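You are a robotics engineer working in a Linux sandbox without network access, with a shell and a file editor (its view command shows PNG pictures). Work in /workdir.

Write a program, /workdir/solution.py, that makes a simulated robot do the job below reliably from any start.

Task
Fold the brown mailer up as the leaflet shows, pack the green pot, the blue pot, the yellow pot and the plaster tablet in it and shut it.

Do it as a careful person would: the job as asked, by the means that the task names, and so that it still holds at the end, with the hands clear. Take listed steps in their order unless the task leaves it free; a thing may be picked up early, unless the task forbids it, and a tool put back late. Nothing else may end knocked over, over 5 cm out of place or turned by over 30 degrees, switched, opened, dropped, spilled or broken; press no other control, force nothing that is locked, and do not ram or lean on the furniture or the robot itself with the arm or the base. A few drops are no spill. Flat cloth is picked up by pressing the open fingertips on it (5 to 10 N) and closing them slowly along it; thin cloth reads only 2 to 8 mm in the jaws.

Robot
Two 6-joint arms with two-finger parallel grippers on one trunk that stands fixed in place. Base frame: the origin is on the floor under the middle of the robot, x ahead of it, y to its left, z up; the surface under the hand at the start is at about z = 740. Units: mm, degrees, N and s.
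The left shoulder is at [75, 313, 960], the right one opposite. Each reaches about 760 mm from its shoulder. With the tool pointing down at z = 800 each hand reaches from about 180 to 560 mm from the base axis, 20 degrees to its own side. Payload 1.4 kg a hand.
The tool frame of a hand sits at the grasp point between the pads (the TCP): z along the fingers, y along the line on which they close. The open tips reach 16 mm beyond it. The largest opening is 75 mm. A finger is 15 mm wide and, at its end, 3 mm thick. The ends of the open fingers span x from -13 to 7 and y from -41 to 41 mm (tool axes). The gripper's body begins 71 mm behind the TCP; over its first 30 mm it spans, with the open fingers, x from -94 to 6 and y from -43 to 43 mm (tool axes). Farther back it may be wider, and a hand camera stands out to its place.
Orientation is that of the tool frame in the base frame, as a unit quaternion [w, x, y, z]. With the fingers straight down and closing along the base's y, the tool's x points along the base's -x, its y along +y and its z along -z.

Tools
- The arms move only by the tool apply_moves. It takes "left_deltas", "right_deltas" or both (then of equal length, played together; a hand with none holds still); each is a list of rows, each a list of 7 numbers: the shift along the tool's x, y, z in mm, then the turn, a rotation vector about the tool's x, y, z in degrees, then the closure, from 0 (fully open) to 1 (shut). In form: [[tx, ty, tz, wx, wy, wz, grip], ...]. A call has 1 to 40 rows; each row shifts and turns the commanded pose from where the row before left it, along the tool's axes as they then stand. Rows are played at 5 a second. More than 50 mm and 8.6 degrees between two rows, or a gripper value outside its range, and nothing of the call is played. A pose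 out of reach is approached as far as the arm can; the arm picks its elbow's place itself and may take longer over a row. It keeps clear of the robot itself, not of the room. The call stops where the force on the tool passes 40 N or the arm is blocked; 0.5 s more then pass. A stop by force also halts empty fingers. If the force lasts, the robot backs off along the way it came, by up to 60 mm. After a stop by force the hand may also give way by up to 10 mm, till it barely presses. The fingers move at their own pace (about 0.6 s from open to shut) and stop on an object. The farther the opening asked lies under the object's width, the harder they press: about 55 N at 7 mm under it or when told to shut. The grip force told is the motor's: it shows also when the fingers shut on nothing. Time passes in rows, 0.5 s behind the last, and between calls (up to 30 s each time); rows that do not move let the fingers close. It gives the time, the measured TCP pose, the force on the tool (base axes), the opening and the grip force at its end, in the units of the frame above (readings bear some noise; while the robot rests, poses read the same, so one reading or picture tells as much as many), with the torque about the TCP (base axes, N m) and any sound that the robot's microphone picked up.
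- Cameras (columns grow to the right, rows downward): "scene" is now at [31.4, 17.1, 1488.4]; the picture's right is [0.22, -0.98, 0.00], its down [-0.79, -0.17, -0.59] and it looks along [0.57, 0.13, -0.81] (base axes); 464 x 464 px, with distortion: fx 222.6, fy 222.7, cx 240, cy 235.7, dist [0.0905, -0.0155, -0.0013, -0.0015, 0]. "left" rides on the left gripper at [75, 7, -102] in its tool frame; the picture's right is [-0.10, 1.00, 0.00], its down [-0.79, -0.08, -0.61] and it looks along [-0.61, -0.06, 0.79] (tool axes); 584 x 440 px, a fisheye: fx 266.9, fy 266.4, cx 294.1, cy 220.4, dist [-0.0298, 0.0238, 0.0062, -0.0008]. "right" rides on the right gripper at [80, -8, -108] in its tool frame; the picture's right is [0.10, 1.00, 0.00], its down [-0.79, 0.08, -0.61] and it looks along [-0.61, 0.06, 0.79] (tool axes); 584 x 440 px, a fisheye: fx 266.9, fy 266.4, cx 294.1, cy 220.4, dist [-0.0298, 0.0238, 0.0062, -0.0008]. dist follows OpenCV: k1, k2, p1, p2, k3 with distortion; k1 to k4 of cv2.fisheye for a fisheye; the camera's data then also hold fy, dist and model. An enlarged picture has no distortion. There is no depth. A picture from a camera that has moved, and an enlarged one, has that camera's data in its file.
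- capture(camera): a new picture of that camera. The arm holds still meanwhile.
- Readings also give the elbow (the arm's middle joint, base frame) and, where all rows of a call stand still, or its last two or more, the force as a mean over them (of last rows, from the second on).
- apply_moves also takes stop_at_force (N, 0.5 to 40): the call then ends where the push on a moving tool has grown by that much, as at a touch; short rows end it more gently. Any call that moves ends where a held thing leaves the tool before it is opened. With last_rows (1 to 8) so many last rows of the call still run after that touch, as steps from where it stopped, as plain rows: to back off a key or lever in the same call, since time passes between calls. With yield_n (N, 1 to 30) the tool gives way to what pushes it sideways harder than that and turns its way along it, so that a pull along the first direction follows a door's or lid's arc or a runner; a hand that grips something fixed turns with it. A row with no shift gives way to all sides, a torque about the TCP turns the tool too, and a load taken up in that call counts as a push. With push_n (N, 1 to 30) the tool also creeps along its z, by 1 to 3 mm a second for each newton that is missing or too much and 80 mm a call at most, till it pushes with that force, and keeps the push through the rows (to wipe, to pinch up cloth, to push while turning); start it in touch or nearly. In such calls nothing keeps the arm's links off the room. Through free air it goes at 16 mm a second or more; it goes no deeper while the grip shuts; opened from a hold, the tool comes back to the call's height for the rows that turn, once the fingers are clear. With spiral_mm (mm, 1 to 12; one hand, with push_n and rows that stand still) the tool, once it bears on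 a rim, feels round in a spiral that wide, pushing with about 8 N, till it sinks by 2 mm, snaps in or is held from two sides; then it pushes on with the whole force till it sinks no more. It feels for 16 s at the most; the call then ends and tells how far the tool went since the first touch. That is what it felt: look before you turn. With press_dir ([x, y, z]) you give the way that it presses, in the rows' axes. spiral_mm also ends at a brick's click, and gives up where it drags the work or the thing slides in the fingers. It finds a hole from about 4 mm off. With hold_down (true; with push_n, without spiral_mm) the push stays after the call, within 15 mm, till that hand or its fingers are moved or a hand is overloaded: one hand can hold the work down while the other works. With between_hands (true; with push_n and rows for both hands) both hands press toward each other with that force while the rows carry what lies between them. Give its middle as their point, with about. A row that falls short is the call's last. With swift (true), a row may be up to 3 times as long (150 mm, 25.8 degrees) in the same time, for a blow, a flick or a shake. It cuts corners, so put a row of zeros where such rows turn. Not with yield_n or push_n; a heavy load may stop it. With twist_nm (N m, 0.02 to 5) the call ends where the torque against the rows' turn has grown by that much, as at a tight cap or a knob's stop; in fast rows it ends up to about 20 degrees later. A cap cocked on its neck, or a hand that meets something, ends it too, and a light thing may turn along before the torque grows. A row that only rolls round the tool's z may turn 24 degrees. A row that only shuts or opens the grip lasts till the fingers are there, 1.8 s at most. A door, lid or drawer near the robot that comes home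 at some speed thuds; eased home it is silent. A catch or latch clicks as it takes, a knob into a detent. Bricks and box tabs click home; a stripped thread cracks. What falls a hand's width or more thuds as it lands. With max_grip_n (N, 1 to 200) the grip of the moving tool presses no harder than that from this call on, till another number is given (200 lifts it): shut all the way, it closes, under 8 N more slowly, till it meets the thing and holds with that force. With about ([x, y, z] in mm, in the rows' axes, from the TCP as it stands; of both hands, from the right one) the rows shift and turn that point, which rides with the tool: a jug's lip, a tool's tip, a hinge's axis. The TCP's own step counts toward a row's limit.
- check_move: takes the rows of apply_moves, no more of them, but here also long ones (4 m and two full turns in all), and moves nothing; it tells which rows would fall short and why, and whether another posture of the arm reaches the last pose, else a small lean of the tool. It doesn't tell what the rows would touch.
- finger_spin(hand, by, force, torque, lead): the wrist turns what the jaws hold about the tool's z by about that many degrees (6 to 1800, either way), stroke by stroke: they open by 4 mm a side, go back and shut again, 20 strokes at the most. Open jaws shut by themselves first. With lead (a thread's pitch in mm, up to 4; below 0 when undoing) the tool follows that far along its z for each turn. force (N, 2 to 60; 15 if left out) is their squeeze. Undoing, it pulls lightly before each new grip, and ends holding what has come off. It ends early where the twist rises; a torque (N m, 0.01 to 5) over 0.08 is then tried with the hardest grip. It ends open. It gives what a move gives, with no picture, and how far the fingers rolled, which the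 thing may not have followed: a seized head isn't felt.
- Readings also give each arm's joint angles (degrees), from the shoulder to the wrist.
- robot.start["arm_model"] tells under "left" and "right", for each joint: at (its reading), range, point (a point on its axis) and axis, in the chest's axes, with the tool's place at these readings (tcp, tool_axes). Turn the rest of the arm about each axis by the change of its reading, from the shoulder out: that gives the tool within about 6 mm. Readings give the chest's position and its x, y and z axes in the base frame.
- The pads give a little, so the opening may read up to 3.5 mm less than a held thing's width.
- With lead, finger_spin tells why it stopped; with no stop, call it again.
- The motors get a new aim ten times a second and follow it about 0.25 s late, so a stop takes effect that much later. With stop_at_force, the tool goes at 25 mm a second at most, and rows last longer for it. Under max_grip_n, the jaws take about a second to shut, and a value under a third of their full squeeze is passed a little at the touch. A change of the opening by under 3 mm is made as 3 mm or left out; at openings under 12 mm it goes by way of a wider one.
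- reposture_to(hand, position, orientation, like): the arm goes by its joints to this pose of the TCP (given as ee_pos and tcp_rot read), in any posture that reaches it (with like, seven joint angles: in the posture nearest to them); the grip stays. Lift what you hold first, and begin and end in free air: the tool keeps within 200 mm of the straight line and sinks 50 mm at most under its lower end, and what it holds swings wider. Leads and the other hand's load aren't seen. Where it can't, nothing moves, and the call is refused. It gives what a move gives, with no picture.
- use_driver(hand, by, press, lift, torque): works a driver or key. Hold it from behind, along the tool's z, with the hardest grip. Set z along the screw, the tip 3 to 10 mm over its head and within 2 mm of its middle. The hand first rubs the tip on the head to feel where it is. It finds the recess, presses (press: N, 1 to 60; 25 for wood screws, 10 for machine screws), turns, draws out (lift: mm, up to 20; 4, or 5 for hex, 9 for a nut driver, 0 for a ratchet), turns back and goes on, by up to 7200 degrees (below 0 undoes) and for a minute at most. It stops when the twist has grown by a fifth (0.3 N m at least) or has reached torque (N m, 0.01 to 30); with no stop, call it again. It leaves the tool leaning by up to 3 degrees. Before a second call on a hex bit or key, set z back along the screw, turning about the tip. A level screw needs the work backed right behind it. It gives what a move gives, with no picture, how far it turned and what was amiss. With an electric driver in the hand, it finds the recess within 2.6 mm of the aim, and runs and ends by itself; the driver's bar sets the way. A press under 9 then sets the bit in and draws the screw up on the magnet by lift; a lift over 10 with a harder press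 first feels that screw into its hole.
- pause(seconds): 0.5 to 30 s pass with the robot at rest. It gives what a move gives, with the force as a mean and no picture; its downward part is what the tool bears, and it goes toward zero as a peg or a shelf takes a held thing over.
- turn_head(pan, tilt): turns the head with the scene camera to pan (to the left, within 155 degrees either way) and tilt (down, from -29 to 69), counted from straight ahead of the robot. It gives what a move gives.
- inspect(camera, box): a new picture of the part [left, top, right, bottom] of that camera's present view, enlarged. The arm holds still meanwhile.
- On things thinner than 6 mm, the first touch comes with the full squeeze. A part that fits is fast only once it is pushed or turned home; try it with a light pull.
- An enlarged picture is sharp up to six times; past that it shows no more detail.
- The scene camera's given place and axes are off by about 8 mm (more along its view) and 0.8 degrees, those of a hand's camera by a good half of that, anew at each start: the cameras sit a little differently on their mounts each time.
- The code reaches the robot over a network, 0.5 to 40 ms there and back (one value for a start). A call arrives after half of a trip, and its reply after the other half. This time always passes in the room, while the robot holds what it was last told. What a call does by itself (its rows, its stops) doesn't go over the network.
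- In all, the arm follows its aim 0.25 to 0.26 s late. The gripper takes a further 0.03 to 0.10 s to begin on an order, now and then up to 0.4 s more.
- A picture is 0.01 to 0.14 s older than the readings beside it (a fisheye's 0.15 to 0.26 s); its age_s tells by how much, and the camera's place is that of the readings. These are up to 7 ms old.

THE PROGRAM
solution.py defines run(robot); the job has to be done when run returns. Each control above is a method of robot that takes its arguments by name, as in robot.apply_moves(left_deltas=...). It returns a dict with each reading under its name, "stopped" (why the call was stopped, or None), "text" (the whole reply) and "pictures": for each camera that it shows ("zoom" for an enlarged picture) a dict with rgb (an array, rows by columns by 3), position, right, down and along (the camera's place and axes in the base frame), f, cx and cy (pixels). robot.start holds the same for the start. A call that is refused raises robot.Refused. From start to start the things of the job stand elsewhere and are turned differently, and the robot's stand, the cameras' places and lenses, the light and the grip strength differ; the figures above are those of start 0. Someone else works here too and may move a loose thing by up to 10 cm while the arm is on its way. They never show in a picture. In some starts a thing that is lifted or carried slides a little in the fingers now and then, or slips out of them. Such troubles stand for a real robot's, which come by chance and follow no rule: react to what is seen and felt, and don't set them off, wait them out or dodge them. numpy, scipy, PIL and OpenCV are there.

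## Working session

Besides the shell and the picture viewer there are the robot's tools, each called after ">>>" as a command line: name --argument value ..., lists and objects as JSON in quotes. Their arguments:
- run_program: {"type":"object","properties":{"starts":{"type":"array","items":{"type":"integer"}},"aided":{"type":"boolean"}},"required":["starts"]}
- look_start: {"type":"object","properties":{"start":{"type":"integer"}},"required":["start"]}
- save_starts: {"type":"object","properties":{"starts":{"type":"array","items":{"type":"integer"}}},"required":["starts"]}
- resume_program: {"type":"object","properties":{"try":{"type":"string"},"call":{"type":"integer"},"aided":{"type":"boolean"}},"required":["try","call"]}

Start 0 reads:
clock: 0.0
left_ee_pos: [297.7, 556.1, 953.1]
left_tcp_rot: [0.001, -0.002, 1.0, 0.009]
left_ft_force: [-0.2, 0.0, -0.2]
left_wrist_torque: [0.01, 0.04, -0.01]
left_grip_width: 75.0
left_finger_force: 0.1
left_joint angles: [-42.0, 23.6, 0.0, 82.2, 73.6, 90.7, -41.8]
left_elbow: [153.2, 384.1, 1202.0]
right_ee_pos: [281.1, -437.7, 973.8]
right_tcp_rot: [-0.004, 0.001, 1.0, -0.004]
right_ft_force: [0.2, 0.1, -0.5]
right_wrist_torque: [0.03, 0.01, 0.0]
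right_grip_width: 75.0
right_finger_force: 0.0
right_joint angles: [-27.1, 6.1, 0.0, 99.7, 74.5, 90.6, -27.0]
right_elbow: [103.0, -322.0, 1223.0]
chest position: [-0.2, 0.0, 959.8]
chest axes: [[1.0, 0.0, 0.0], [0.0, 1.0, 0.0], [0.0, 0.0, 1.0]]
head pan, tilt: [12.5, 54.0]
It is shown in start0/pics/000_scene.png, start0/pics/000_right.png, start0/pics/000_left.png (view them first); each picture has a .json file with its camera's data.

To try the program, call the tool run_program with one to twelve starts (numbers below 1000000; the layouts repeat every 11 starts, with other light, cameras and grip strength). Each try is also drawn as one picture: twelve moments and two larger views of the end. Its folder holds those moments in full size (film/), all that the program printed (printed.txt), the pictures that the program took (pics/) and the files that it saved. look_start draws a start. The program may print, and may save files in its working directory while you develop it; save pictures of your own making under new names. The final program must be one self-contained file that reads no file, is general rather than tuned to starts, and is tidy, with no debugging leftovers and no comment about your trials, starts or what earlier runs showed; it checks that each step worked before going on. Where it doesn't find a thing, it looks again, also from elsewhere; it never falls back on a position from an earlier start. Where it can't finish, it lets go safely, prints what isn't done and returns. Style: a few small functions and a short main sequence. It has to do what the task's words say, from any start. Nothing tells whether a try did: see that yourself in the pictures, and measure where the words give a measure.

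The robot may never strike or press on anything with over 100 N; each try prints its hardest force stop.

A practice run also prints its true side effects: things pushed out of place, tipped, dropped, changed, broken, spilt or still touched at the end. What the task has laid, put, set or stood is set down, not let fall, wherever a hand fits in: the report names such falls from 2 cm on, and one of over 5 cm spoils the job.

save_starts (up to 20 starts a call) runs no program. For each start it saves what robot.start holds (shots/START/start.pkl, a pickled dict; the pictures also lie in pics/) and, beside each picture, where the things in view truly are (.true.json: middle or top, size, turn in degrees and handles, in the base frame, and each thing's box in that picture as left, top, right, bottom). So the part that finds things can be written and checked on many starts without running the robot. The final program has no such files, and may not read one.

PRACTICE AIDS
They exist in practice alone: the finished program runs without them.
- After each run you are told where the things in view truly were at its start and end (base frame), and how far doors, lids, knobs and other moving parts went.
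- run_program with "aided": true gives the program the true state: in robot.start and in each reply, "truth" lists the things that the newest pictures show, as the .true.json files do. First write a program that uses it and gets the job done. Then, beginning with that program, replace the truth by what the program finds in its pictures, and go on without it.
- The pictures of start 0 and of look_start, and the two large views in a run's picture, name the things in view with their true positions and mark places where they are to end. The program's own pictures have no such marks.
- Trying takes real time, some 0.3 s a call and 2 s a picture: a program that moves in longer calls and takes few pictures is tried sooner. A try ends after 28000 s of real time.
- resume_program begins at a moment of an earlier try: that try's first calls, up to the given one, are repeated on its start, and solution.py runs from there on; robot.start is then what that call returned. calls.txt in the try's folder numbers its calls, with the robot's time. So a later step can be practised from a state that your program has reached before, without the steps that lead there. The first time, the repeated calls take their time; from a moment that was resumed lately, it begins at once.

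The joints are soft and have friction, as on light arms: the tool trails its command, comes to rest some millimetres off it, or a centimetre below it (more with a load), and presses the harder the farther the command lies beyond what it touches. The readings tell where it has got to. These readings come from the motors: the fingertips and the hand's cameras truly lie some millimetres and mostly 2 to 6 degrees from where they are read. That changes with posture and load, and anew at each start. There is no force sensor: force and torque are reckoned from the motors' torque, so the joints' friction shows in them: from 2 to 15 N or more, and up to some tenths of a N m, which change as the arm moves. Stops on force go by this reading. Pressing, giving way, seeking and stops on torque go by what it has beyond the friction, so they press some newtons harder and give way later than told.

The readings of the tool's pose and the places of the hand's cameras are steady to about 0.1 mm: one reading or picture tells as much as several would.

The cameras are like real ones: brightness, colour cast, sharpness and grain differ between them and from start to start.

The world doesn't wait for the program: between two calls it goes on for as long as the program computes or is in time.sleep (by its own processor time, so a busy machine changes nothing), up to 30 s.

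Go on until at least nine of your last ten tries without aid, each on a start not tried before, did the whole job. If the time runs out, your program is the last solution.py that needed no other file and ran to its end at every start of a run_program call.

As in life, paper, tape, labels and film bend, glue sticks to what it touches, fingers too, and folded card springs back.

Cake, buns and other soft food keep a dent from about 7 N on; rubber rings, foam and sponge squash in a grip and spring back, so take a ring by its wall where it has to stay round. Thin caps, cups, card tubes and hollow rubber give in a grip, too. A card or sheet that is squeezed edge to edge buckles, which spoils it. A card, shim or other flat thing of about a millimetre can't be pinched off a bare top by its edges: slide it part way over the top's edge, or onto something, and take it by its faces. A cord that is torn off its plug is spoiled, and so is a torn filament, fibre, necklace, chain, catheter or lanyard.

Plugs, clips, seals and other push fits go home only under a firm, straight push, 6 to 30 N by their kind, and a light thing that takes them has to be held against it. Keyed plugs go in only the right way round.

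```bash
cd /workdir; ls -laR . | head -50; for f in start0/pics/*.json; do echo $f; cat $f; echo; done; nproc; free -g; python3 -V
```

```text
.:
total 16
drwxr-xr-x  4 agent agent 4096 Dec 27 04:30 .
drwxr-xr-x 22 root  root  4096 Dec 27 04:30 ..
drwxr-xr-x  2 agent agent 4096 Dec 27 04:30 pics
drwxr-xr-x  3 agent agent 4096 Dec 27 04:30 start0

./pics:
total 8
drwxr-xr-x 2 agent agent 4096 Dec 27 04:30 .
drwxr-xr-x 4 agent agent 4096 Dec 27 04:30 ..

./start0:
total 12
drwxr-xr-x 3 agent agent 4096 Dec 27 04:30 .
drwxr-xr-x 4 agent agent 4096 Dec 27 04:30 ..
drwxr-xr-x 2 agent agent 4096 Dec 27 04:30 pics

./start0/pics:
total 1012
drwxr-xr-x 2 agent agent   4096 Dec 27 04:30 .
drwxr-xr-x 3 agent agent   4096 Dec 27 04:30 ..
-rw-r--r-- 1 agent agent    274 Jan  1  1970 000_left.json
-rw-r--r-- 1 agent agent 330147 Jan  1  1970 000_left.png
-rw-r--r-- 1 agent agent    275 Jan  1  1970 000_right.json
-rw-r--r-- 1 agent agent 340725 Jan  1  1970 000_right.png
-rw-r--r-- 1 agent agent    274 Jan  1  1970 000_scene.json
-rw-r--r-- 1 agent agent 336083 Jan  1  1970 000_scene.png
start0/pics/000_left.json
{"position": [222.2, 561.7, 1054.5], "right": [0.0933, 0.9954, 0.0181], "down": [0.7868, -0.0848, 0.6112], "along": [0.6101, -0.0427, -0.7912], "f": 266.9, "cx": 294.1, "cy": 220.4, "fy": 266.4, "dist": [-0.0298, 0.0238, 0.0062, -0.0008], "model": "fisheye", "age_s": 0.175}
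start0/pics/000_right.json
{"position": [202.3, -445.3, 1081.9], "right": [-0.0965, 0.9953, -0.0051], "down": [0.7927, 0.0799, 0.6043], "along": [0.6019, 0.0542, -0.7967], "f": 266.9, "cx": 294.1, "cy": 220.4, "fy": 266.4, "dist": [-0.0298, 0.0238, 0.0062, -0.0008], "model": "fisheye", "age_s": 0.231}
start0/pics/000_scene.json
{"position": [31.4, 17.1, 1488.4], "right": [0.2158, -0.9764, 0.0], "down": [-0.7902, -0.1746, -0.5875], "along": [0.5736, 0.1268, -0.8092], "f": 222.6, "cx": 240.0, "cy": 235.7, "fy": 222.7, "dist": [0.0905, -0.0155, -0.0013, -0.0015, 0], "model": "radial", "age_s": 0.051}
2
               total        used        free      shared  buff/cache   available
Mem:               3           0           3           0           0           3
Swap:              0           0           0
Python 3.13.15
```

View /workdir/start0/pics/000_scene.png

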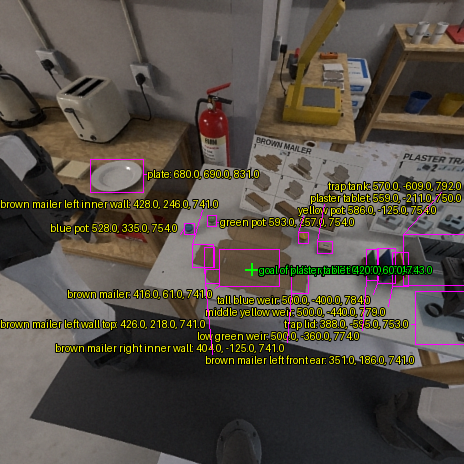

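View /workdir/start0/pics/000_left.png

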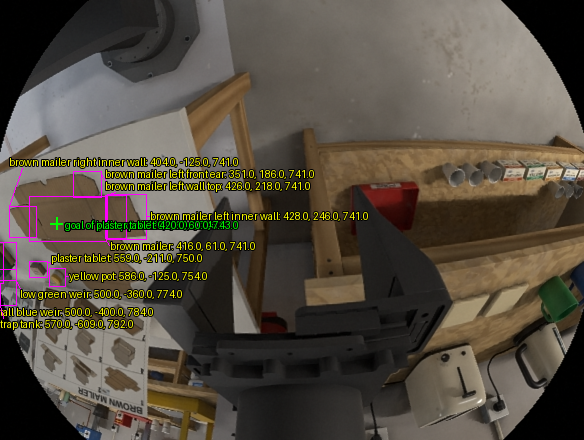

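View /workdir/start0/pics/000_right.png

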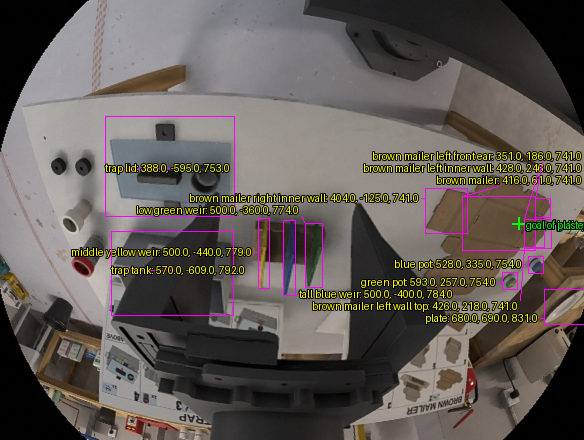

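>>> save_starts --starts '[0,1,2,3,4,5,6,7,8,9,10]'

```text
shots/0: start.pkl, pics/000_scene.true.json, pics/000_right.true.json, pics/000_left.true.json
shots/1: start.pkl, pics/000_scene.true.json, pics/000_right.true.json, pics/000_left.true.json
shots/2: start.pkl, pics/000_scene.true.json, pics/000_right.true.json, pics/000_left.true.json
shots/3: start.pkl, pics/000_scene.true.json, pics/000_right.true.json, pics/000_left.true.json
shots/4: start.pkl, pics/000_scene.true.json, pics/000_right.true.json, pics/000_left.true.json
shots/5: start.pkl, pics/000_scene.true.json, pics/000_right.true.json, pics/000_left.true.json
shots/6: start.pkl, pics/000_scene.true.json, pics/000_right.true.json, pics/000_left.true.json
shots/7: start.pkl, pics/000_scene.true.json, pics/000_right.true.json, pics/000_left.true.json
shots/8: start.pkl, pics/000_scene.true.json, pics/000_right.true.json, pics/000_left.true.json
shots/9: start.pkl, pics/000_scene.true.json, pics/000_right.true.json, pics/000_left.true.json
shots/10: start.pkl, pics/000_scene.true.json, pics/000_right.true.json, pics/000_left.true.json
```

```bash
cd /workdir; cat > solution.py <<'EOF'
import numpy as np
from PIL import Image
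def run(robot):
    print({k:(v if k!='pictures' else list(v)) for k,v in robot.start.items()})
    r=robot.turn_head(pan=-5,tilt=40)
    print(r['text'])
    r=robot.capture(camera='scene')
    print(r['text'])
EOF
```

```text
(no output)
```

```bash
cd /workdir; ls -R shots/0; cat shots/0/pics/000_scene.true.json; echo; python3 -c "
import pickle
d=pickle.load(open('shots/0/start.pkl','rb'))
for k,v in d.items():
    if k=='pictures':
        for c,p in v.items(): print(c,{a:(b if a!='rgb' else b.shape) for a,b in p.items()})
    else: print(repr(k),':',v)
"
```

```text
shots/0:
pics
start.pkl

shots/0/pics:
000_left.json
000_left.png
000_left.true.json
000_right.json
000_right.png
000_right.true.json
000_scene.json
000_scene.png
000_scene.true.json
{"time_s": 0.0, "things": [{"name": "brown mailer", "centre": [416.0, 61.0, 741.0], "size": [206.0, 98.0, 3.0], "yaw": -94.0, "tilt": 0, "foot_top_z": [740.0, 743.0], "box": [219, 249, 279, 286]}, {"name": "green pot", "centre": [593.0, 257.0, 754.0], "size": [36.0, 36.0, 28.0], "yaw": 108.0, "tilt": 0, "foot_top_z": [740.0, 768.0], "box": [207, 215, 216, 226]}, {"name": "brown mailer inside", "top": [420.0, 60.0, 743.0], "size": [162.0, 71.0], "yaw": -94.0}, {"name": "blue pot", "centre": [528.0, 335.0, 754.0], "size": [36.0, 36.0, 28.0], "yaw": 101.0, "tilt": 0, "foot_top_z": [740.0, 768.0], "box": [184, 223, 194, 234]}, {"name": "yellow pot", "centre": [586.0, -125.0, 754.0], "size": [36.0, 36.0, 28.0], "yaw": 15.0, "tilt": 0, "foot_top_z": [740.0, 768.0], "box": [298, 232, 308, 243]}, {"name": "plaster tablet", "centre": [559.0, -211.0, 750.0], "size": [48.0, 32.0, 20.0], "yaw": -95.0, "tilt": 0, "foot_top_z": [740.0, 760.0], "box": [317, 241, 332, 253]}, {"name": "tall blue weir", "centre": [500.0, -400.0, 784.0], "size":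 [5.0, 94.0, 76.0], "yaw": -90.0, "tilt": 0, "foot_top_z": [746.0, 822.0], "box": [377, 248, 395, 283]}, {"name": "middle yellow weir", "centre": [500.0, -440.0, 779.0], "size": [5.0, 94.0, 66.0], "yaw": -90.0, "tilt": 0, "foot_top_z": [746.0, 812.0], "box": [392, 252, 408, 286]}, {"name": "trap lid", "centre": [388.0, -595.0, 753.0], "size": [194.0, 152.0, 27.0], "yaw": -90.0, "tilt": 0, "foot_top_z": [740.0, 767.0], "box": [415, 291, 481, 344]}, {"name": "low green weir", "centre": [500.0, -360.0, 774.0], "size": [5.0, 94.0, 56.0], "yaw": -90.0, "tilt": 0, "foot_top_z": [746.0, 802.0], "box": [366, 249, 378, 280]}, {"name": "trap tank", "centre": [570.0, -609.0, 792.0], "size": [221.0, 152.0, 104.0], "yaw": -90.0, "tilt": 0, "foot_top_z": [740.0, 844.0], "box": [403, 234, 480, 285]}, {"name": "brown mailer left inner wall", "centre": [428.0, 246.0, 741.0], "handles": [[429.0, 263.0, 741.0]], "moves": "turns", "axis": [1.0, -0.07, 0.0], "pivot": [426.0, 221.0, 741.0], "now": 0.0, "shut_open": [90.0, 0.0], "box": [192, 244, 213, 267]}, {"name": "brown mailer right inner wall", "centre": [404.0, -125.0, 741.0], "handles": [[403.0, -142.0, 741.0]], "moves": "turns", "axis": [-1.0, 0.07, 0.0], "pivot": [405.0, -100.0, 741.0], "now": 0.0, "shut_open": [90.0, 0.0], "box": [291, 267, 308, 293]}, {"name": "brown mailer left wall top", "centre": [426.0, 218.0, 741.0], "moves": "turns", "axis": [1.0, -0.07, 0.0], "pivot": [426.0, 215.0, 741.0], "now": 0.0, "shut_open": [90.0, 0.0], "box": [204, 247, 214, 267]}, {"name": "plate", "centre": [680.0, 690.0, 831.0], "size": [200.0, 200.0, 22.0], "yaw": 90.0, "tilt": 0, "foot_top_z": [820.0, 842.0], "box": [90, 159, 143, 192]}, {"name": "brown mailer left front ear", "centre": [351.0, 186.0, 741.0], "handles": [[356.0, 202.0, 741.0]],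 "moves": "turns", "axis": [1.0, -0.07, 0.0], "pivot": [347.0, 165.0, 741.0], "now": -0.0, "shut_open": [90.0, 0.0], "box": [205, 269, 219, 283]}]}
'stopped' : None
'text' : clock: 0.0
left_ee_pos: [297.7, 556.1, 953.1]
left_tcp_rot: [0.001, -0.002, 1.0, 0.009]
left_ft_force: [-0.2, 0.0, -0.2]
left_wrist_torque: [0.01, 0.04, -0.01]
left_grip_width: 75.0
left_finger_force: 0.1
left_joint angles: [-42.0, 23.6, 0.0, 82.2, 73.6, 90.7, -41.8]
left_elbow: [153.2, 384.1, 1202.0]
right_ee_pos: [281.1, -437.7, 973.8]
right_tcp_rot: [-0.004, 0.001, 1.0, -0.004]
right_ft_force: [0.2, 0.1, -0.5]
right_wrist_torque: [0.03, 0.01, 0.0]
right_grip_width: 75.0
right_finger_force: 0.0
right_joint angles: [-27.1, 6.1, 0.0, 99.7, 74.5, 90.6, -27.0]
right_elbow: [103.0, -322.0, 1223.0]
chest position: [-0.2, 0.0, 959.8]
chest axes: [[1.0, 0.0, 0.0], [0.0, 1.0, 0.0], [0.0, 0.0, 1.0]]
head pan, tilt: [12.5, 54.0]
'clock' : 0.0
'left_ee_pos' : [297.7, 556.1, 953.1]
'left_tcp_rot' : [0.001, -0.002, 1.0, 0.009]
'left_ft_force' : [-0.2, 0.0, -0.2]
'left_wrist_torque' : [0.01, 0.04, -0.01]
'left_grip_width' : 75.0
'left_finger_force' : 0.1
'left_joint angles' : [-42.0, 23.6, 0.0, 82.2, 73.6, 90.7, -41.8]
'left_elbow' : [153.2, 384.1, 1202.0]
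'right_ee_pos' : [281.1, -437.7, 973.8]
'right_tcp_rot' : [-0.004, 0.001, 1.0, -0.004]
'right_ft_force' : [0.2, 0.1, -0.5]
'right_wrist_torque' : [0.03, 0.01, 0.0]
'right_grip_width' : 75.0
'right_finger_force' : 0.0
'right_joint angles' : [-27.1, 6.1, 0.0, 99.7, 74.5, 90.6, -27.0]
'right_elbow' : [103.0, -322.0, 1223.0]
'chest position' : [-0.2, 0.0, 959.8]
'chest axes' : [[1.0, 0.0, 0.0], [0.0, 1.0, 0.0], [0.0, 0.0, 1.0]]
'head pan, tilt' : [12.5, 54.0]
scene {'position': array([  31.4,   17.1, 1488.4]), 'right': array([ 0.2158, -0.9764,  0.    ]), 'down': array([-0.7902, -0.1746, -0.5875]), 'along': array([ 0.5736,  0.1268, -0.8092]), 'f': 222.6, 'cx': 240.0, 'cy': 235.7, 'fy': 222.7, 'dist': array([ 0.0905, -0.0155, -0.0013, -0.0015,  0.    ]), 'model': 'radial', 'age_s': 0.051, 'rgb': (464, 464, 3)}
right {'position': array([ 202.3, -445.3, 1081.9]), 'right': array([-0.0965,  0.9953, -0.0051]), 'down': array([0.7927, 0.0799, 0.6043]), 'along': array([ 0.6019,  0.0542, -0.7967]), 'f': 266.9, 'cx': 294.1, 'cy': 220.4, 'fy': 266.4, 'dist': array([-0.0298,  0.0238,  0.0062, -0.0008]), 'model': 'fisheye', 'age_s': 0.231, 'rgb': (440, 584, 3)}
left {'position': array([ 222.2,  561.7, 1054.5]), 'right': array([0.0933, 0.9954, 0.0181]), 'down': array([ 0.7868, -0.0848,  0.6112]), 'along': array([ 0.6101, -0.0427, -0.7912]), 'f': 266.9, 'cx': 294.1, 'cy': 220.4, 'fy': 266.4, 'dist': array([-0.0298,  0.0238,  0.0062, -0.0008]), 'model': 'fisheye', 'age_s': 0.175, 'rgb': (440, 584, 3)}
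'arm_model' : {'left': {'at': [-42.02, 23.56, 0.0, 82.16, 73.58, 90.66, -41.82], 'range': [[-148.0, 173.0], [-88.0, 118.0], [0.0, 0.0], [2.0, 175.0], [-88.0, 88.0], [2.0, 178.0], [-118.0, 118.0]], 'point': [[60.0, 300.0, -40.9], [74.9, 313.4, 0.0], [74.9, 313.4, 0.0], [153.3, 384.0, 242.0], [340.6, 552.7, 233.3], [370.6, 579.8, 159.8], [341.3, 554.0, 124.0]], 'axis': [[0.0, 0.0, -1.0], [-0.6693, 0.743, 0.0], [0.0, 0.0, 0.0], [-0.6693, 0.743, 0.0], [-0.6693, 0.743, 0.0], [0.7429, 0.6693, 0.0122], [-0.0014, -0.0167, 0.9999]], 'slides': [False, False, False, False, False, False, False], 'tcp': [297.5, 556.0, -7.0], 'tool_axes': [[-1.0, -0.0035, -0.0014], [-0.0035, 0.9999, 0.0167], [0.0014, 0.0167, -0.9999]]}, 'right': {'at': [-27.12, 6.06, 0.0, 99.67, 74.52, 90.61, -26.98], 'range': [[-148.0, 173.0], [-88.0, 118.0], [0.0, 0.0], [2.0, 175.0], [-88.0, 88.0], [2.0, 178.0], [-118.0, 118.0]], 'point': [[60.0, -300.0, -40.9], [77.8, -309.1, 0.0], [77.8, -309.1, 0.0], [102.6, -321.8, 262.5], [327.0, -436.7, 253.8], [361.9, -454.6, 179.6], [326.4, -436.8, 144.5]], 'axis': [[0.0, 0.0, 1.0], [0.4558, 0.8901, 0.0], [0.0, 0.0, 0.0], [0.4558, 0.8901, 0.0], [0.4558, 0.8901, 0.0], [-0.8901, 0.4558, 0.0045], [-0.0089, -0.0074, -0.9999]], 'slides': [False, False, False, False, False, False, False], 'tcp': [281.2, -437.7, 13.9], 'tool_axes': [[-1.0, 0.0024, 0.0089], [0.0023, 1.0, -0.0074], [-0.0089, -0.0074, -0.9999]]}}
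```

```bash
cd /workdir; python3 -c "
import pickle, numpy as np
from PIL import Image
ims=[pickle.load(open(f'shots/{i}/start.pkl','rb'))['pictures']['scene']['rgb'] for i in range(11)]
print([i.shape for i in ims])
W=Image.new('RGB',(464*4,464*3))
for i,im in enumerate(ims): W.paste(Image.fromarray(im),((i%4)*464,(i//4)*464))
W.save('all_scene.png')
"
```

```text
[(464, 464, 3), (464, 464, 3), (464, 464, 3), (464, 464, 3), (464, 464, 3), (464, 464, 3), (464, 464, 3), (464, 464, 3), (464, 464, 3), (464, 464, 3), (464, 464, 3)]
```

View /workdir/all_scene.png

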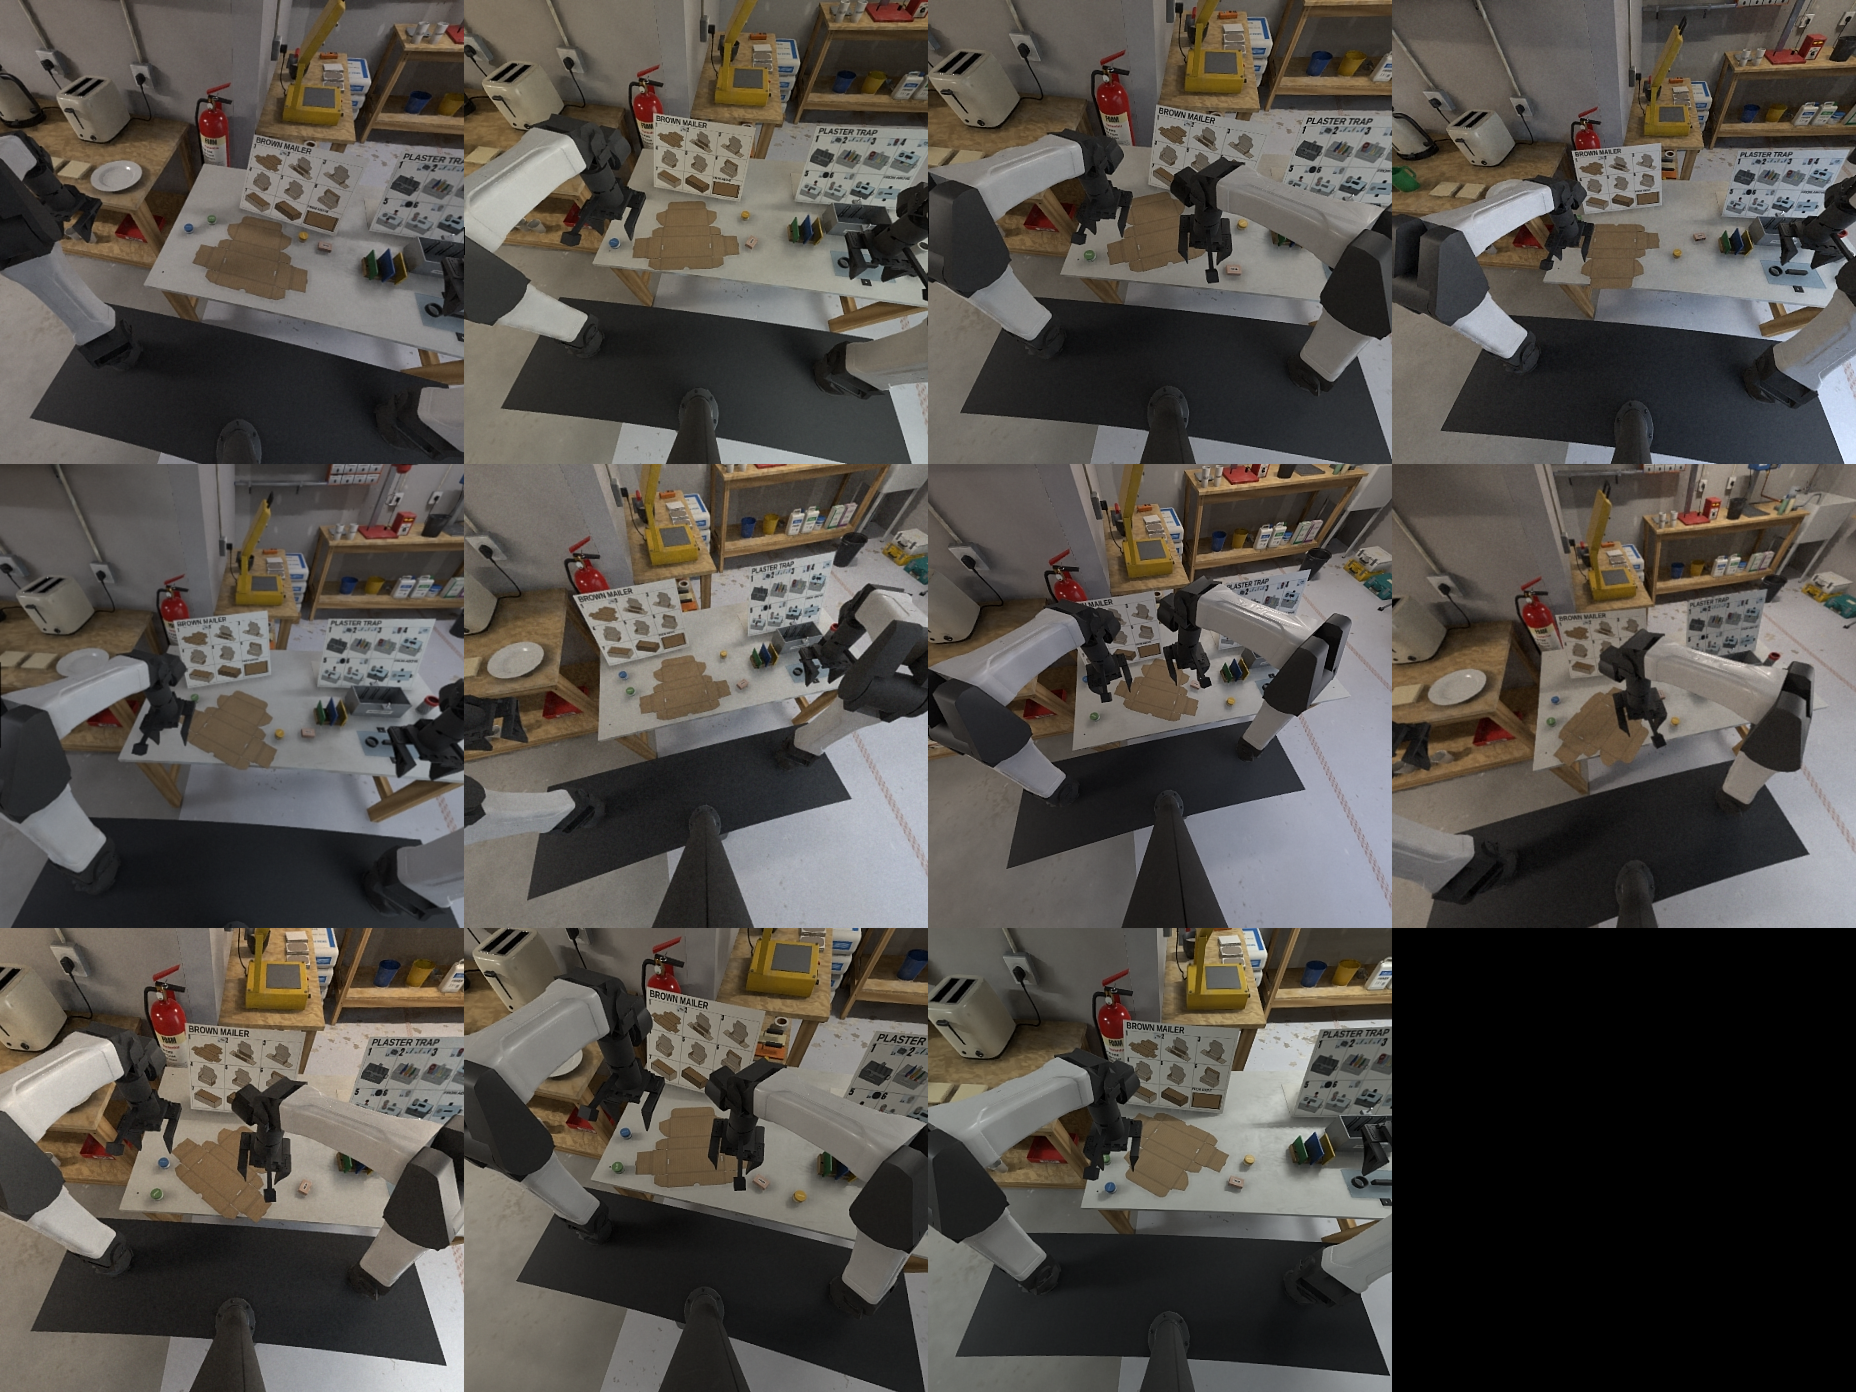

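```bash
cd /workdir; python3 -c "
import json,pickle
for i in range(11):
    T={}
    for c in ['scene','left','right']:
        for t in json.load(open(f'shots/{i}/pics/000_{c}.true.json'))['things']: T[t['name']]=t
    d=pickle.load(open(f'shots/{i}/start.pkl','rb'))
    print(i,d['left_ee_pos'],d['right_ee_pos'],d['head pan, tilt'],d['chest position'], d['pictures']['scene']['position'])
    for n in ['brown mailer','green pot','blue pot','yellow pot','plaster tablet','low green weir']:
        if n in T: print('   ',n,T[n]['centre'],T[n]['size'],T[n]['yaw'])
    print('   ',[n[13:] for n in T if n.startswith('brown mailer ')], [n for n in T if not n.startswith('brown')])
"
cat > solution.py <<'EOF'
import numpy as np
from PIL import Image
def run(robot):
    r=robot.inspect(camera='scene',box=[236,128,366,238])
    print(r['text'], {k:v for k,v in r['pictures']['zoom'].items() if k!='rgb'}, r['pictures']['zoom']['rgb'].shape)
    for b in ([240,140,300,185],[280,145,340,190],[310,150,370,195],[240,165,300,210],[280,170,340,215],[235,185,295,230],[275,190,335,235]):
        r=robot.inspect(camera='scene',box=b)
    r=robot.inspect(camera='scene',box=[185,200,315,320])
    print(r.get('truth'))
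EOF
```

```text
0 [297.7, 556.1, 953.1] [281.1, -437.7, 973.8] [12.5, 54.0] [-0.2, 0.0, 959.8] [  31.4   17.1 1488.4]
    brown mailer [416.0, 61.0, 741.0] [206.0, 98.0, 3.0] -94.0
    green pot [593.0, 257.0, 754.0] [36.0, 36.0, 28.0] 108.0
    blue pot [528.0, 335.0, 754.0] [36.0, 36.0, 28.0] 101.0
    yellow pot [586.0, -125.0, 754.0] [36.0, 36.0, 28.0] 15.0
    plaster tablet [559.0, -211.0, 750.0] [48.0, 32.0, 20.0] -95.0
    low green weir [500.0, -360.0, 774.0] [5.0, 94.0, 56.0] -90.0
    ['inside', 'left inner wall', 'right inner wall', 'left wall top', 'left front ear'] ['green pot', 'blue pot', 'yellow pot', 'plaster tablet', 'tall blue weir', 'middle yellow weir', 'trap lid', 'low green weir', 'trap tank', 'plate']
1 [295.1, 261.6, 1023.6] [296.4, -407.2, 949.3] [7.9, 57.4] [0.1, -0.0, 960.2] [  28.5   10.3 1483.9]
    brown mailer [437.0, 119.0, 741.0] [206.0, 98.0, 3.0] -81.0
    green pot [666.0, 391.0, 754.0] [36.0, 36.0, 28.0] 88.0
    blue pot [406.0, 400.0, 754.0] [36.0, 36.0, 28.0] 85.0
    yellow pot [614.0, -112.0, 754.0] [36.0, 36.0, 28.0] -114.0
    plaster tablet [485.0, -141.0, 750.0] [48.0, 32.0, 20.0] -28.0
    low green weir [550.0, -310.0, 774.0] [5.0, 94.0, 56.0] -90.0
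    ['inside', 'left front ear', 'left wall top', 'left inner wall', 'left outer wall', 'front wall', 'left back ear'] ['green pot', 'blue pot', 'yellow pot', 'plaster tablet', 'trap lid', 'middle yellow weir', 'tall blue weir', 'low green weir']
2 [333.7, 209.7, 950.8] [269.3, -50.6, 951.7] [6.5, 59.9] [0.1, -0.0, 960.0] [  25.5    8.1 1480.6]
    brown mailer [436.0, 67.0, 741.0] [206.0, 98.0, 3.0] -69.0
    green pot [342.0, 322.0, 754.0] [36.0, 36.0, 28.0] -88.0
    blue pot [583.0, 287.0, 754.0] [36.0, 36.0, 28.0] -149.0
    yellow pot [532.0, -233.0, 754.0] [36.0, 36.0, 28.0] 127.0
    plaster tablet [340.0, -190.0, 750.0] [48.0, 32.0, 20.0] 94.0
    ['inside', 'left wall top', 'left inner wall', 'left front ear', 'left outer wall', 'left back ear', 'front wall', 'right front ear', 'left lid wing', 'back wall', 'right outer wall'] ['green pot', 'blue pot', 'yellow pot', 'plaster tablet']
3 [321.7, 227.1, 952.8] [363.0, -469.3, 951.1] [4.9, 53.6] [0.1, 0.2, 960.0] [  33.5    6.8 1489. ]
    brown mailer [546.0, 142.0, 741.0] [206.0, 98.0, 3.0] 94.0
    green pot [653.0, 344.0, 754.0] [36.0, 36.0, 28.0] 71.0
    blue pot [538.0, 375.0, 754.0] [36.0, 36.0, 28.0] 69.0
    yellow pot [485.0, -148.0, 754.0] [36.0, 36.0, 28.0] -66.0
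    plaster tablet [590.0, -258.0, 750.0] [48.0, 32.0, 20.0] 106.0
    low green weir [550.0, -360.0, 774.0] [5.0, 94.0, 56.0] -90.0
    ['inside', 'right lid wing', 'tuck flap', 'lid', 'right back ear', 'back wall', 'right outer wall'] ['green pot', 'blue pot', 'yellow pot', 'plaster tablet', 'trap lid', 'middle yellow weir', 'tall blue weir', 'low green weir']
4 [336.0, 209.4, 950.8] [282.0, -436.6, 949.6] [3.3, 49.4] [0.0, 0.0, 960.0] [  38.3    4.8 1495. ]
    brown mailer [490.0, 81.0, 741.0] [206.0, 98.0, 3.0] -116.0
    green pot [663.0, 235.0, 754.0] [36.0, 36.0, 28.0] -34.0
    blue pot [499.0, 378.0, 754.0] [36.0, 36.0, 28.0] 138.0
    yellow pot [496.0, -136.0, 754.0] [36.0, 36.0, 28.0] -46.0
    plaster tablet [512.0, -251.0, 750.0] [48.0, 32.0, 20.0] 88.0
    ['inside', 'front wall', 'left front ear', 'right front ear', 'left outer wall', 'left wall top', 'left inner wall', 'right outer wall', 'back wall', 'left back ear'] ['green pot', 'blue pot', 'yellow pot', 'plaster tablet', 'trap lid']
5 [271.3, 450.5, 987.9] [256.4, -473.9, 972.1] [-13.8, 61.8] [-0.1, 0.0, 960.0] [  21.5  -16.6 1478.2]
    brown mailer [441.0, -25.0, 741.0] [206.0, 98.0, 3.0] -90.0
    green pot [515.0, 218.0, 754.0] [36.0, 36.0, 28.0] 84.0
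    blue pot [615.0, 246.0, 754.0] [36.0, 36.0, 28.0] -45.0
    yellow pot [630.0, -264.0, 754.0] [36.0, 36.0, 28.0] -81.0
    plaster tablet [435.0, -302.0, 750.0] [48.0, 32.0, 20.0] -66.0
    low green weir [550.0, -410.0, 774.0] [5.0, 94.0, 56.0] -90.0
    ['inside', 'right inner wall', 'right wall top', 'right front ear', 'left inner wall', 'right outer wall', 'left wall top'] ['green pot', 'blue pot', 'yellow pot', 'plaster tablet', 'trap lid', 'tall blue weir', 'middle yellow weir', 'low green weir']
6 [316.5, 103.6, 985.7] [303.1, -136.7, 1009.6] [-11.3, 63.6] [-0.0, -0.1, 960.0] [  19.9  -13.1 1476.2]
    brown mailer [400.0, -26.0, 741.0] [206.0, 98.0, 3.0] -118.0
    green pot [348.0, 265.0, 754.0] [36.0, 36.0, 28.0] 46.0
    blue pot [561.0, 302.0, 754.0] [36.0, 36.0, 28.0] 134.0
    yellow pot [297.0, -377.0, 754.0] [36.0, 36.0, 28.0] 50.0
    plaster tablet [426.0, -239.0, 750.0] [48.0, 32.0, 20.0] -130.0
    ['inside', 'left front ear', 'front wall', 'right outer wall', 'right wall top', 'right front ear', 'right inner wall', 'left outer wall', 'right back ear', 'left wall top', 'left inner wall'] ['green pot', 'blue pot', 'yellow pot', 'plaster tablet']
7 [320.4, 529.2, 954.2] [257.2, -88.6, 1013.6] [-13.2, 54.8] [-0.1, -0.1, 960.1] [  30.3  -18.  1487.4]
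    brown mailer [482.0, 59.0, 741.0] [206.0, 98.0, 3.0] 135.0
    green pot [510.0, 243.0, 754.0] [36.0, 36.0, 28.0] 5.0
    blue pot [625.0, 227.0, 754.0] [36.0, 36.0, 28.0] -115.0
    yellow pot [387.0, -287.0, 754.0] [36.0, 36.0, 28.0] 50.0
    plaster tablet [548.0, -275.0, 750.0] [48.0, 32.0, 20.0] -179.0
    ['inside', 'tuck flap', 'lid', 'right lid wing', 'back wall', 'left lid wing', 'right back ear', 'left back ear', 'right outer wall', 'right wall top', 'right inner wall'] ['green pot', 'blue pot', 'yellow pot', 'plaster tablet']
8 [316.5, 234.3, 990.9] [269.2, -48.3, 951.3] [3.5, 61.4] [0.1, 0.0, 960.2] [  23.8    4.3 1478.8]
    brown mailer [362.0, 94.0, 741.0] [206.0, 98.0, 3.0] -127.0
    green pot [274.0, 293.0, 754.0] [36.0, 36.0, 28.0] 148.0
    blue pot [394.0, 297.0, 754.0] [36.0, 36.0, 28.0] 88.0
    yellow pot [589.0, -264.0, 754.0] [36.0, 36.0, 28.0] 10.0
    plaster tablet [337.0, -213.0, 750.0] [48.0, 32.0, 20.0] 156.0
    ['inside', 'right wall top', 'right inner wall', 'right outer wall', 'right back ear', 'right front ear', 'left front ear', 'right lid wing', 'front wall', 'back wall', 'left outer wall'] ['green pot', 'blue pot', 'yellow pot', 'plaster tablet']
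9 [302.0, 258.6, 1017.9] [272.9, -3.3, 951.7] [12.4, 63.5] [0.1, 0.2, 960.0] [  19.7   14.4 1476.3]
    brown mailer [374.0, 130.0, 741.0] [206.0, 98.0, 3.0] -73.0
    green pot [277.0, 379.0, 754.0] [36.0, 36.0, 28.0] 16.0
    blue pot [415.0, 406.0, 754.0] [36.0, 36.0, 28.0] 127.0
    yellow pot [312.0, -234.0, 754.0] [36.0, 36.0, 28.0] 88.0
    plaster tablet [337.0, -110.0, 750.0] [48.0, 32.0, 20.0] -118.0
    ['inside', 'right front ear', 'front wall', 'right outer wall', 'right wall top', 'right inner wall', 'left wall top', 'left outer wall', 'left front ear', 'left inner wall', 'left back ear'] ['green pot', 'blue pot', 'yellow pot', 'plaster tablet']
10 [303.9, 138.5, 979.4] [322.2, -528.5, 952.8] [2.2, 60.9] [-0.0, 0.1, 960.0] [  24.6    2.7 1479.4]
    brown mailer [557.0, -10.0, 741.0] [206.0, 98.0, 3.0] 61.0
    green pot [452.0, 253.0, 754.0] [36.0, 36.0, 28.0] 21.0
    blue pot [337.0, 216.0, 754.0] [36.0, 36.0, 28.0] 168.0
    yellow pot [463.0, -281.0, 754.0] [36.0, 36.0, 28.0] 83.0
    plaster tablet [375.0, -225.0, 750.0] [48.0, 32.0, 20.0] -108.0
    low green weir [500.0, -460.0, 774.0] [5.0, 94.0, 56.0] -90.0
    ['inside', 'tuck flap', 'lid', 'right lid wing', 'left lid wing', 'back wall', 'right back ear'] ['green pot', 'blue pot', 'yellow pot', 'plaster tablet', 'tall blue weir', 'middle yellow weir', 'low green weir', 'trap lid']
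```

>>> run_program --starts '[0]' --aided true

```text
start 0: the program ran to its end; ended at 0 s after 9 calls; force stops 0; side effects: none; picture: runs/002_start0/film.png
truly, at the start (base frame, mm): brown mailer middle [416.0, 61.0, 741.0], turned -94.0 degrees; green pot middle [593.0, 257.0, 754.0], turned 108.0 degrees; brown mailer inside top [420.0, 60.0, 743.0], turned -94.0 degrees; blue pot middle [528.0, 335.0, 754.0], turned 101.0 degrees; yellow pot middle [586.0, -125.0, 754.0], turned 15.0 degrees; plaster tablet middle [559.0, -211.0, 750.0], turned -95.0 degrees; tall blue weir middle [500.0, -400.0, 784.0], turned -90.0 degrees; middle yellow weir middle [500.0, -440.0, 779.0], turned -90.0 degrees; trap lid middle [388.0, -595.0, 753.0], turned -90.0 degrees; low green weir middle [500.0, -360.0, 774.0], turned -90.0 degrees; trap tank middle [570.0, -609.0, 792.0], turned -90.0 degrees; brown mailer left inner wall middle [428.0, 246.0, 741.0], turned to 0.0 degrees (shut 90.0, open 0.0); brown mailer right inner wall middle [404.0, -125.0, 741.0], turned to 0.0 degrees (shut 90.0, open 0.0); brown mailer left wall top middle [426.0, 218.0, 741.0], turned to 0.0 degrees (shut 90.0, open 0.0); plate middle [680.0, 690.0, 831.0], turned 90.0 degrees; brown mailer left front ear middle [351.0, 186.0, 741.0], turned to -0.0 degrees (shut 90.0, open 0.0)
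truly, at the end (base frame, mm): brown mailer middle [416.0, 61.0, 741.0], turned -94.0 degrees; green pot middle [593.0, 257.0, 754.0], turned 108.0 degrees; brown mailer inside top [420.0, 60.0, 743.0], turned -94.0 degrees; blue pot middle [528.0, 335.0, 754.0], turned 101.0 degrees; yellow pot middle [586.0, -125.0, 754.0], turned 15.0 degrees; plaster tablet middle [559.0, -211.0, 750.0], turned -95.0 degrees; tall blue weir middle [500.0, -400.0, 784.0], turned -90.0 degrees; middle yellow weir middle [500.0, -440.0, 779.0], turned -90.0 degrees; trap lid middle [388.0, -595.0, 753.0], turned -90.0 degrees; low green weir middle [500.0, -360.0, 774.0], turned -90.0 degrees; trap tank middle [570.0, -609.0, 792.0], turned -90.0 degrees; brown mailer left inner wall middle [428.0, 246.0, 741.0], turned to 0.0 degrees (shut 90.0, open 0.0); brown mailer right inner wall middle [404.0, -125.0, 741.0], turned to 0.0 degrees (shut 90.0, open 0.0); brown mailer left wall top middle [426.0, 218.0, 741.0], turned to 0.0 degrees (shut 90.0, open 0.0); plate middle [680.0, 690.0, 831.0], turned 90.0 degrees; brown mailer left front ear middle [351.0, 186.0, 741.0], turned to -0.0 degrees (shut 90.0, open 0.0)
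truly, parts that move: brown mailer left inner wall turns from 90 (shut) to 0 (open) degrees: 0 at the start, 0 to 0 on the way, 0 at the end; brown mailer right inner wall turns from 90 (shut) to 0 (open) degrees: 0 at the start, 0 to 0 on the way, 0 at the end; brown mailer left wall top turns from 90 (shut) to 0 (open) degrees: 0 at the start, 0 to 0 on the way, 0 at the end; brown mailer left front ear turns from 90 (shut) to 0 (open) degrees: -0 at the start, -0 to -0 on the way, -0 at the end
ntre': [416.0, 61.0, 741.0], 'size': [206.0, 98.0, 3.0], 'yaw': -94.0, 'tilt': 0, 'foot_top_z': [740.0, 743.0]}, {'name': 'green pot', 'centre': [593.0, 257.0, 754.0], 'size': [36.0, 36.0, 28.0], 'yaw': 108.0, 'tilt': 0, 'foot_top_z': [740.0, 768.0]}, {'name': 'brown mailer inside', 'top': [420.0, 60.0, 743.0], 'size': [162.0, 71.0], 'yaw': -94.0}, {'name': 'blue pot', 'centre': [528.0, 335.0, 754.0], 'size': [36.0, 36.0, 28.0], 'yaw': 101.0, 'tilt': 0, 'foot_top_z': [740.0, 768.0]}, {'name': 'yellow pot', 'centre': [586.0, -125.0, 754.0], 'size': [36.0, 36.0, 28.0], 'yaw': 15.0, 'tilt': 0, 'foot_top_z': [740.0, 768.0]}, {'name': 'plaster tablet', 'centre': [559.0, -211.0, 750.0], 'size': [48.0, 32.0, 20.0], 'yaw': -95.0, 'tilt': 0, 'foot_top_z': [740.0, 760.0]}, {'name': 'tall blue weir', 'centre': [500.0, -400.0, 784.0], 'size': [5.0, 94.0, 76.0], 'yaw': -90.0, 'tilt': 0, 'foot_top_z': [746.0, 822.0]}, {'name': 'middle yellow weir', 'centre': [500.0, -440.0, 779.0], 'size': [5.0, 94.0, 66.0], 'yaw': -90.0, 'tilt': 0, 'foot_top_z': [746.0, 812.0]}, {'name': 'trap lid', 'centre': [388.0, -595.0, 753.0], 'size': [194.0, 152.0, 27.0], 'yaw': -90.0, 'tilt': 0, 'foot_top_z': [740.0, 767.0]}, {'name': 'low green weir', 'centre': [500.0, -360.0, 774.0], 'size': [5.0, 94.0, 56.0], 'yaw':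 -90.0, 'tilt': 0, 'foot_top_z': [746.0, 802.0]}, {'name': 'trap tank', 'centre': [570.0, -609.0, 792.0], 'size': [221.0, 152.0, 104.0], 'yaw': -90.0, 'tilt': 0, 'foot_top_z': [740.0, 844.0]}, {'name': 'brown mailer left inner wall', 'centre': [428.0, 246.0, 741.0], 'handles': [[429.0, 263.0, 741.0]], 'moves': 'turns', 'axis': [1.0, -0.07, 0.0], 'pivot': [426.0, 221.0, 741.0], 'now': 0.0, 'shut_open': [90.0, 0.0]}, {'name': 'brown mailer right inner wall', 'centre': [404.0, -125.0, 741.0], 'handles': [[403.0, -142.0, 741.0]], 'moves': 'turns', 'axis': [-1.0, 0.07, 0.0], 'pivot': [405.0, -100.0, 741.0], 'now': 0.0, 'shut_open': [90.0, 0.0]}, {'name': 'brown mailer left wall top', 'centre': [426.0, 218.0, 741.0], 'moves': 'turns', 'axis': [1.0, -0.07, 0.0], 'pivot': [426.0, 215.0, 741.0], 'now': 0.0, 'shut_open': [90.0, 0.0]}, {'name': 'plate', 'centre': [680.0, 690.0, 831.0], 'size': [200.0, 200.0, 22.0], 'yaw': 90.0, 'tilt': 0, 'foot_top_z': [820.0, 842.0]}, {'name': 'brown mailer left front ear', 'centre': [351.0, 186.0, 741.0], 'handles': [[356.0, 202.0, 741.0]], 'moves': 'turns', 'axis': [1.0, -0.07, 0.0], 'pivot': [347.0, 165.0, 741.0], 'now': -0.0, 'shut_open': [90.0, 0.0]}]
```

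```bash
cd /workdir; ls -R runs/002_start0; head -c 1500 runs/002_start0/printed.txt; cat runs/002_start0/calls.txt
```

```text
runs/002_start0:
calls.txt
film
film.png
pics
printed.txt
solution.py

runs/002_start0/film:
00_0s.png
01_0s.png
02_0s.png
03_0s.png
04_0s.png
05_0s.png
06_0s.png
07_0s.png
08_0s.png
09_0s.png
10_0s.png
11_0s.png

runs/002_start0/pics:
000_left.json
000_left.png
000_right.json
000_right.png
000_scene.json
000_scene.png
001_zoom.json
001_zoom.png
002_zoom.json
002_zoom.png
003_zoom.json
003_zoom.png
004_zoom.json
004_zoom.png
005_zoom.json
005_zoom.png
006_zoom.json
006_zoom.png
007_zoom.json
007_zoom.png
008_zoom.json
008_zoom.png
009_zoom.json
009_zoom.png
3.65 times; it has an f, cx and cy of its own {'position': array([  31.4,   17.1, 1488.4]), 'right': array([ 0.2158, -0.9764,  0.    ]), 'down': array([-0.7902, -0.1746, -0.5875]), 'along': array([ 0.5736,  0.1268, -0.8092]), 'f': 812.6, 'cx': 14.6, 'cy': 420.0, 'age_s': 0.025} (464, 464, 3)
[{'name': 'brown mailer', 'centre': [416.0, 61.0, 741.0], 'size': [206.0, 98.0, 3.0], 'yaw': -94.0, 'tilt': 0, 'foot_top_z': [740.0, 743.0]}, {'name': 'green pot', 'centre': [593.0, 257.0, 754.0], 'size': [36.0, 36.0, 28.0], 'yaw': 108.0, 'tilt': 0, 'foot_top_z': [740.0, 768.0]}, {'name': 'brown mailer inside', 'top': [420.0, 60.0, 743.0], 'size': [162.0, 71.0], 'yaw': -94.0}, {'name': 'blue pot', 'centre': [528.0, 335.0, 754.0], 'size': [36.0, 36.0, 28.0], 'yaw': 101.0, 'tilt': 0, 'foot_top_z': [740.0, 768.0]}, {'name': 'yellow pot', 'centre': [586.0, -125.0, 754.0], 'size': [36.0, 36.0, 28.0], 'yaw': 15.0, 'tilt': 0, 'foot_top_z': [740.0, 768.0]}, {'name': 'plaster tablet', 'centre': [559.0, -211.0, 750.0], 'size': [48.0, 32.0, 20.0], 'yaw': -95.0, 'tilt': 0, 'foot_top_z': [740.0, 760.0]}, {'name': 'tall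 blue weir', 'centre': [500.0, -400.0, 784.0], 'size': [5.0, 94.0, 76.0], 'yaw': -90.0, 'tilt': 0, 'foot_top_z': [746.0, 822.0]}, {'name': 'middle yellow weir', 'centre': [500.0, -440.0, 779.0], 'size': [5.0, 94.0, 66.0], 'yaw': -90.0, 'tilt': 0, 'foot_top_z': [746.0, 812.0]}, {'name': 'trap lid', 'centre': [388.0, -595.0, 753.0], 'size': [194.0, 152.0, 27.0], 'yaw': -90.0, 'tilt': 0, 'f1 0.0 s inspect
2 0.1 s inspect
3 0.1 s inspect
4 0.1 s inspect
5 0.2 s inspect
6 0.2 s inspect
7 0.2 s inspect
8 0.3 s inspect
9 0.3 s inspect
```

```bash
cd /workdir; cat > mont.py <<'EOF'
import sys
from PIL import Image, ImageDraw
def mont(files,out,cols=3,scale=1.0):
    ims=[Image.open(f).convert('RGB') for f in files]
    ims=[i.resize((int(i.width*scale),int(i.height*scale)),Image.LANCZOS) for i in ims]
    w=max(i.width for i in ims);h=max(i.height for i in ims)
    rows=(len(ims)+cols-1)//cols
    W=Image.new('RGB',(w*cols,h*rows))
    for k,i in enumerate(ims):
        ImageDraw.Draw(i).text((3,3),files[k].split('/')[-1],fill=(255,255,0))
        W.paste(i,((k%cols)*w,(k//cols)*h))
    W.save(out)
if __name__=='__main__':
    mont(sys.argv[4:],sys.argv[1],int(sys.argv[2]),float(sys.argv[3]))
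EOF
python3 mont.py m.png 3 1.3 runs/002_start0/pics/00[1-9]_zoom.png
```

```text
(no output)
```

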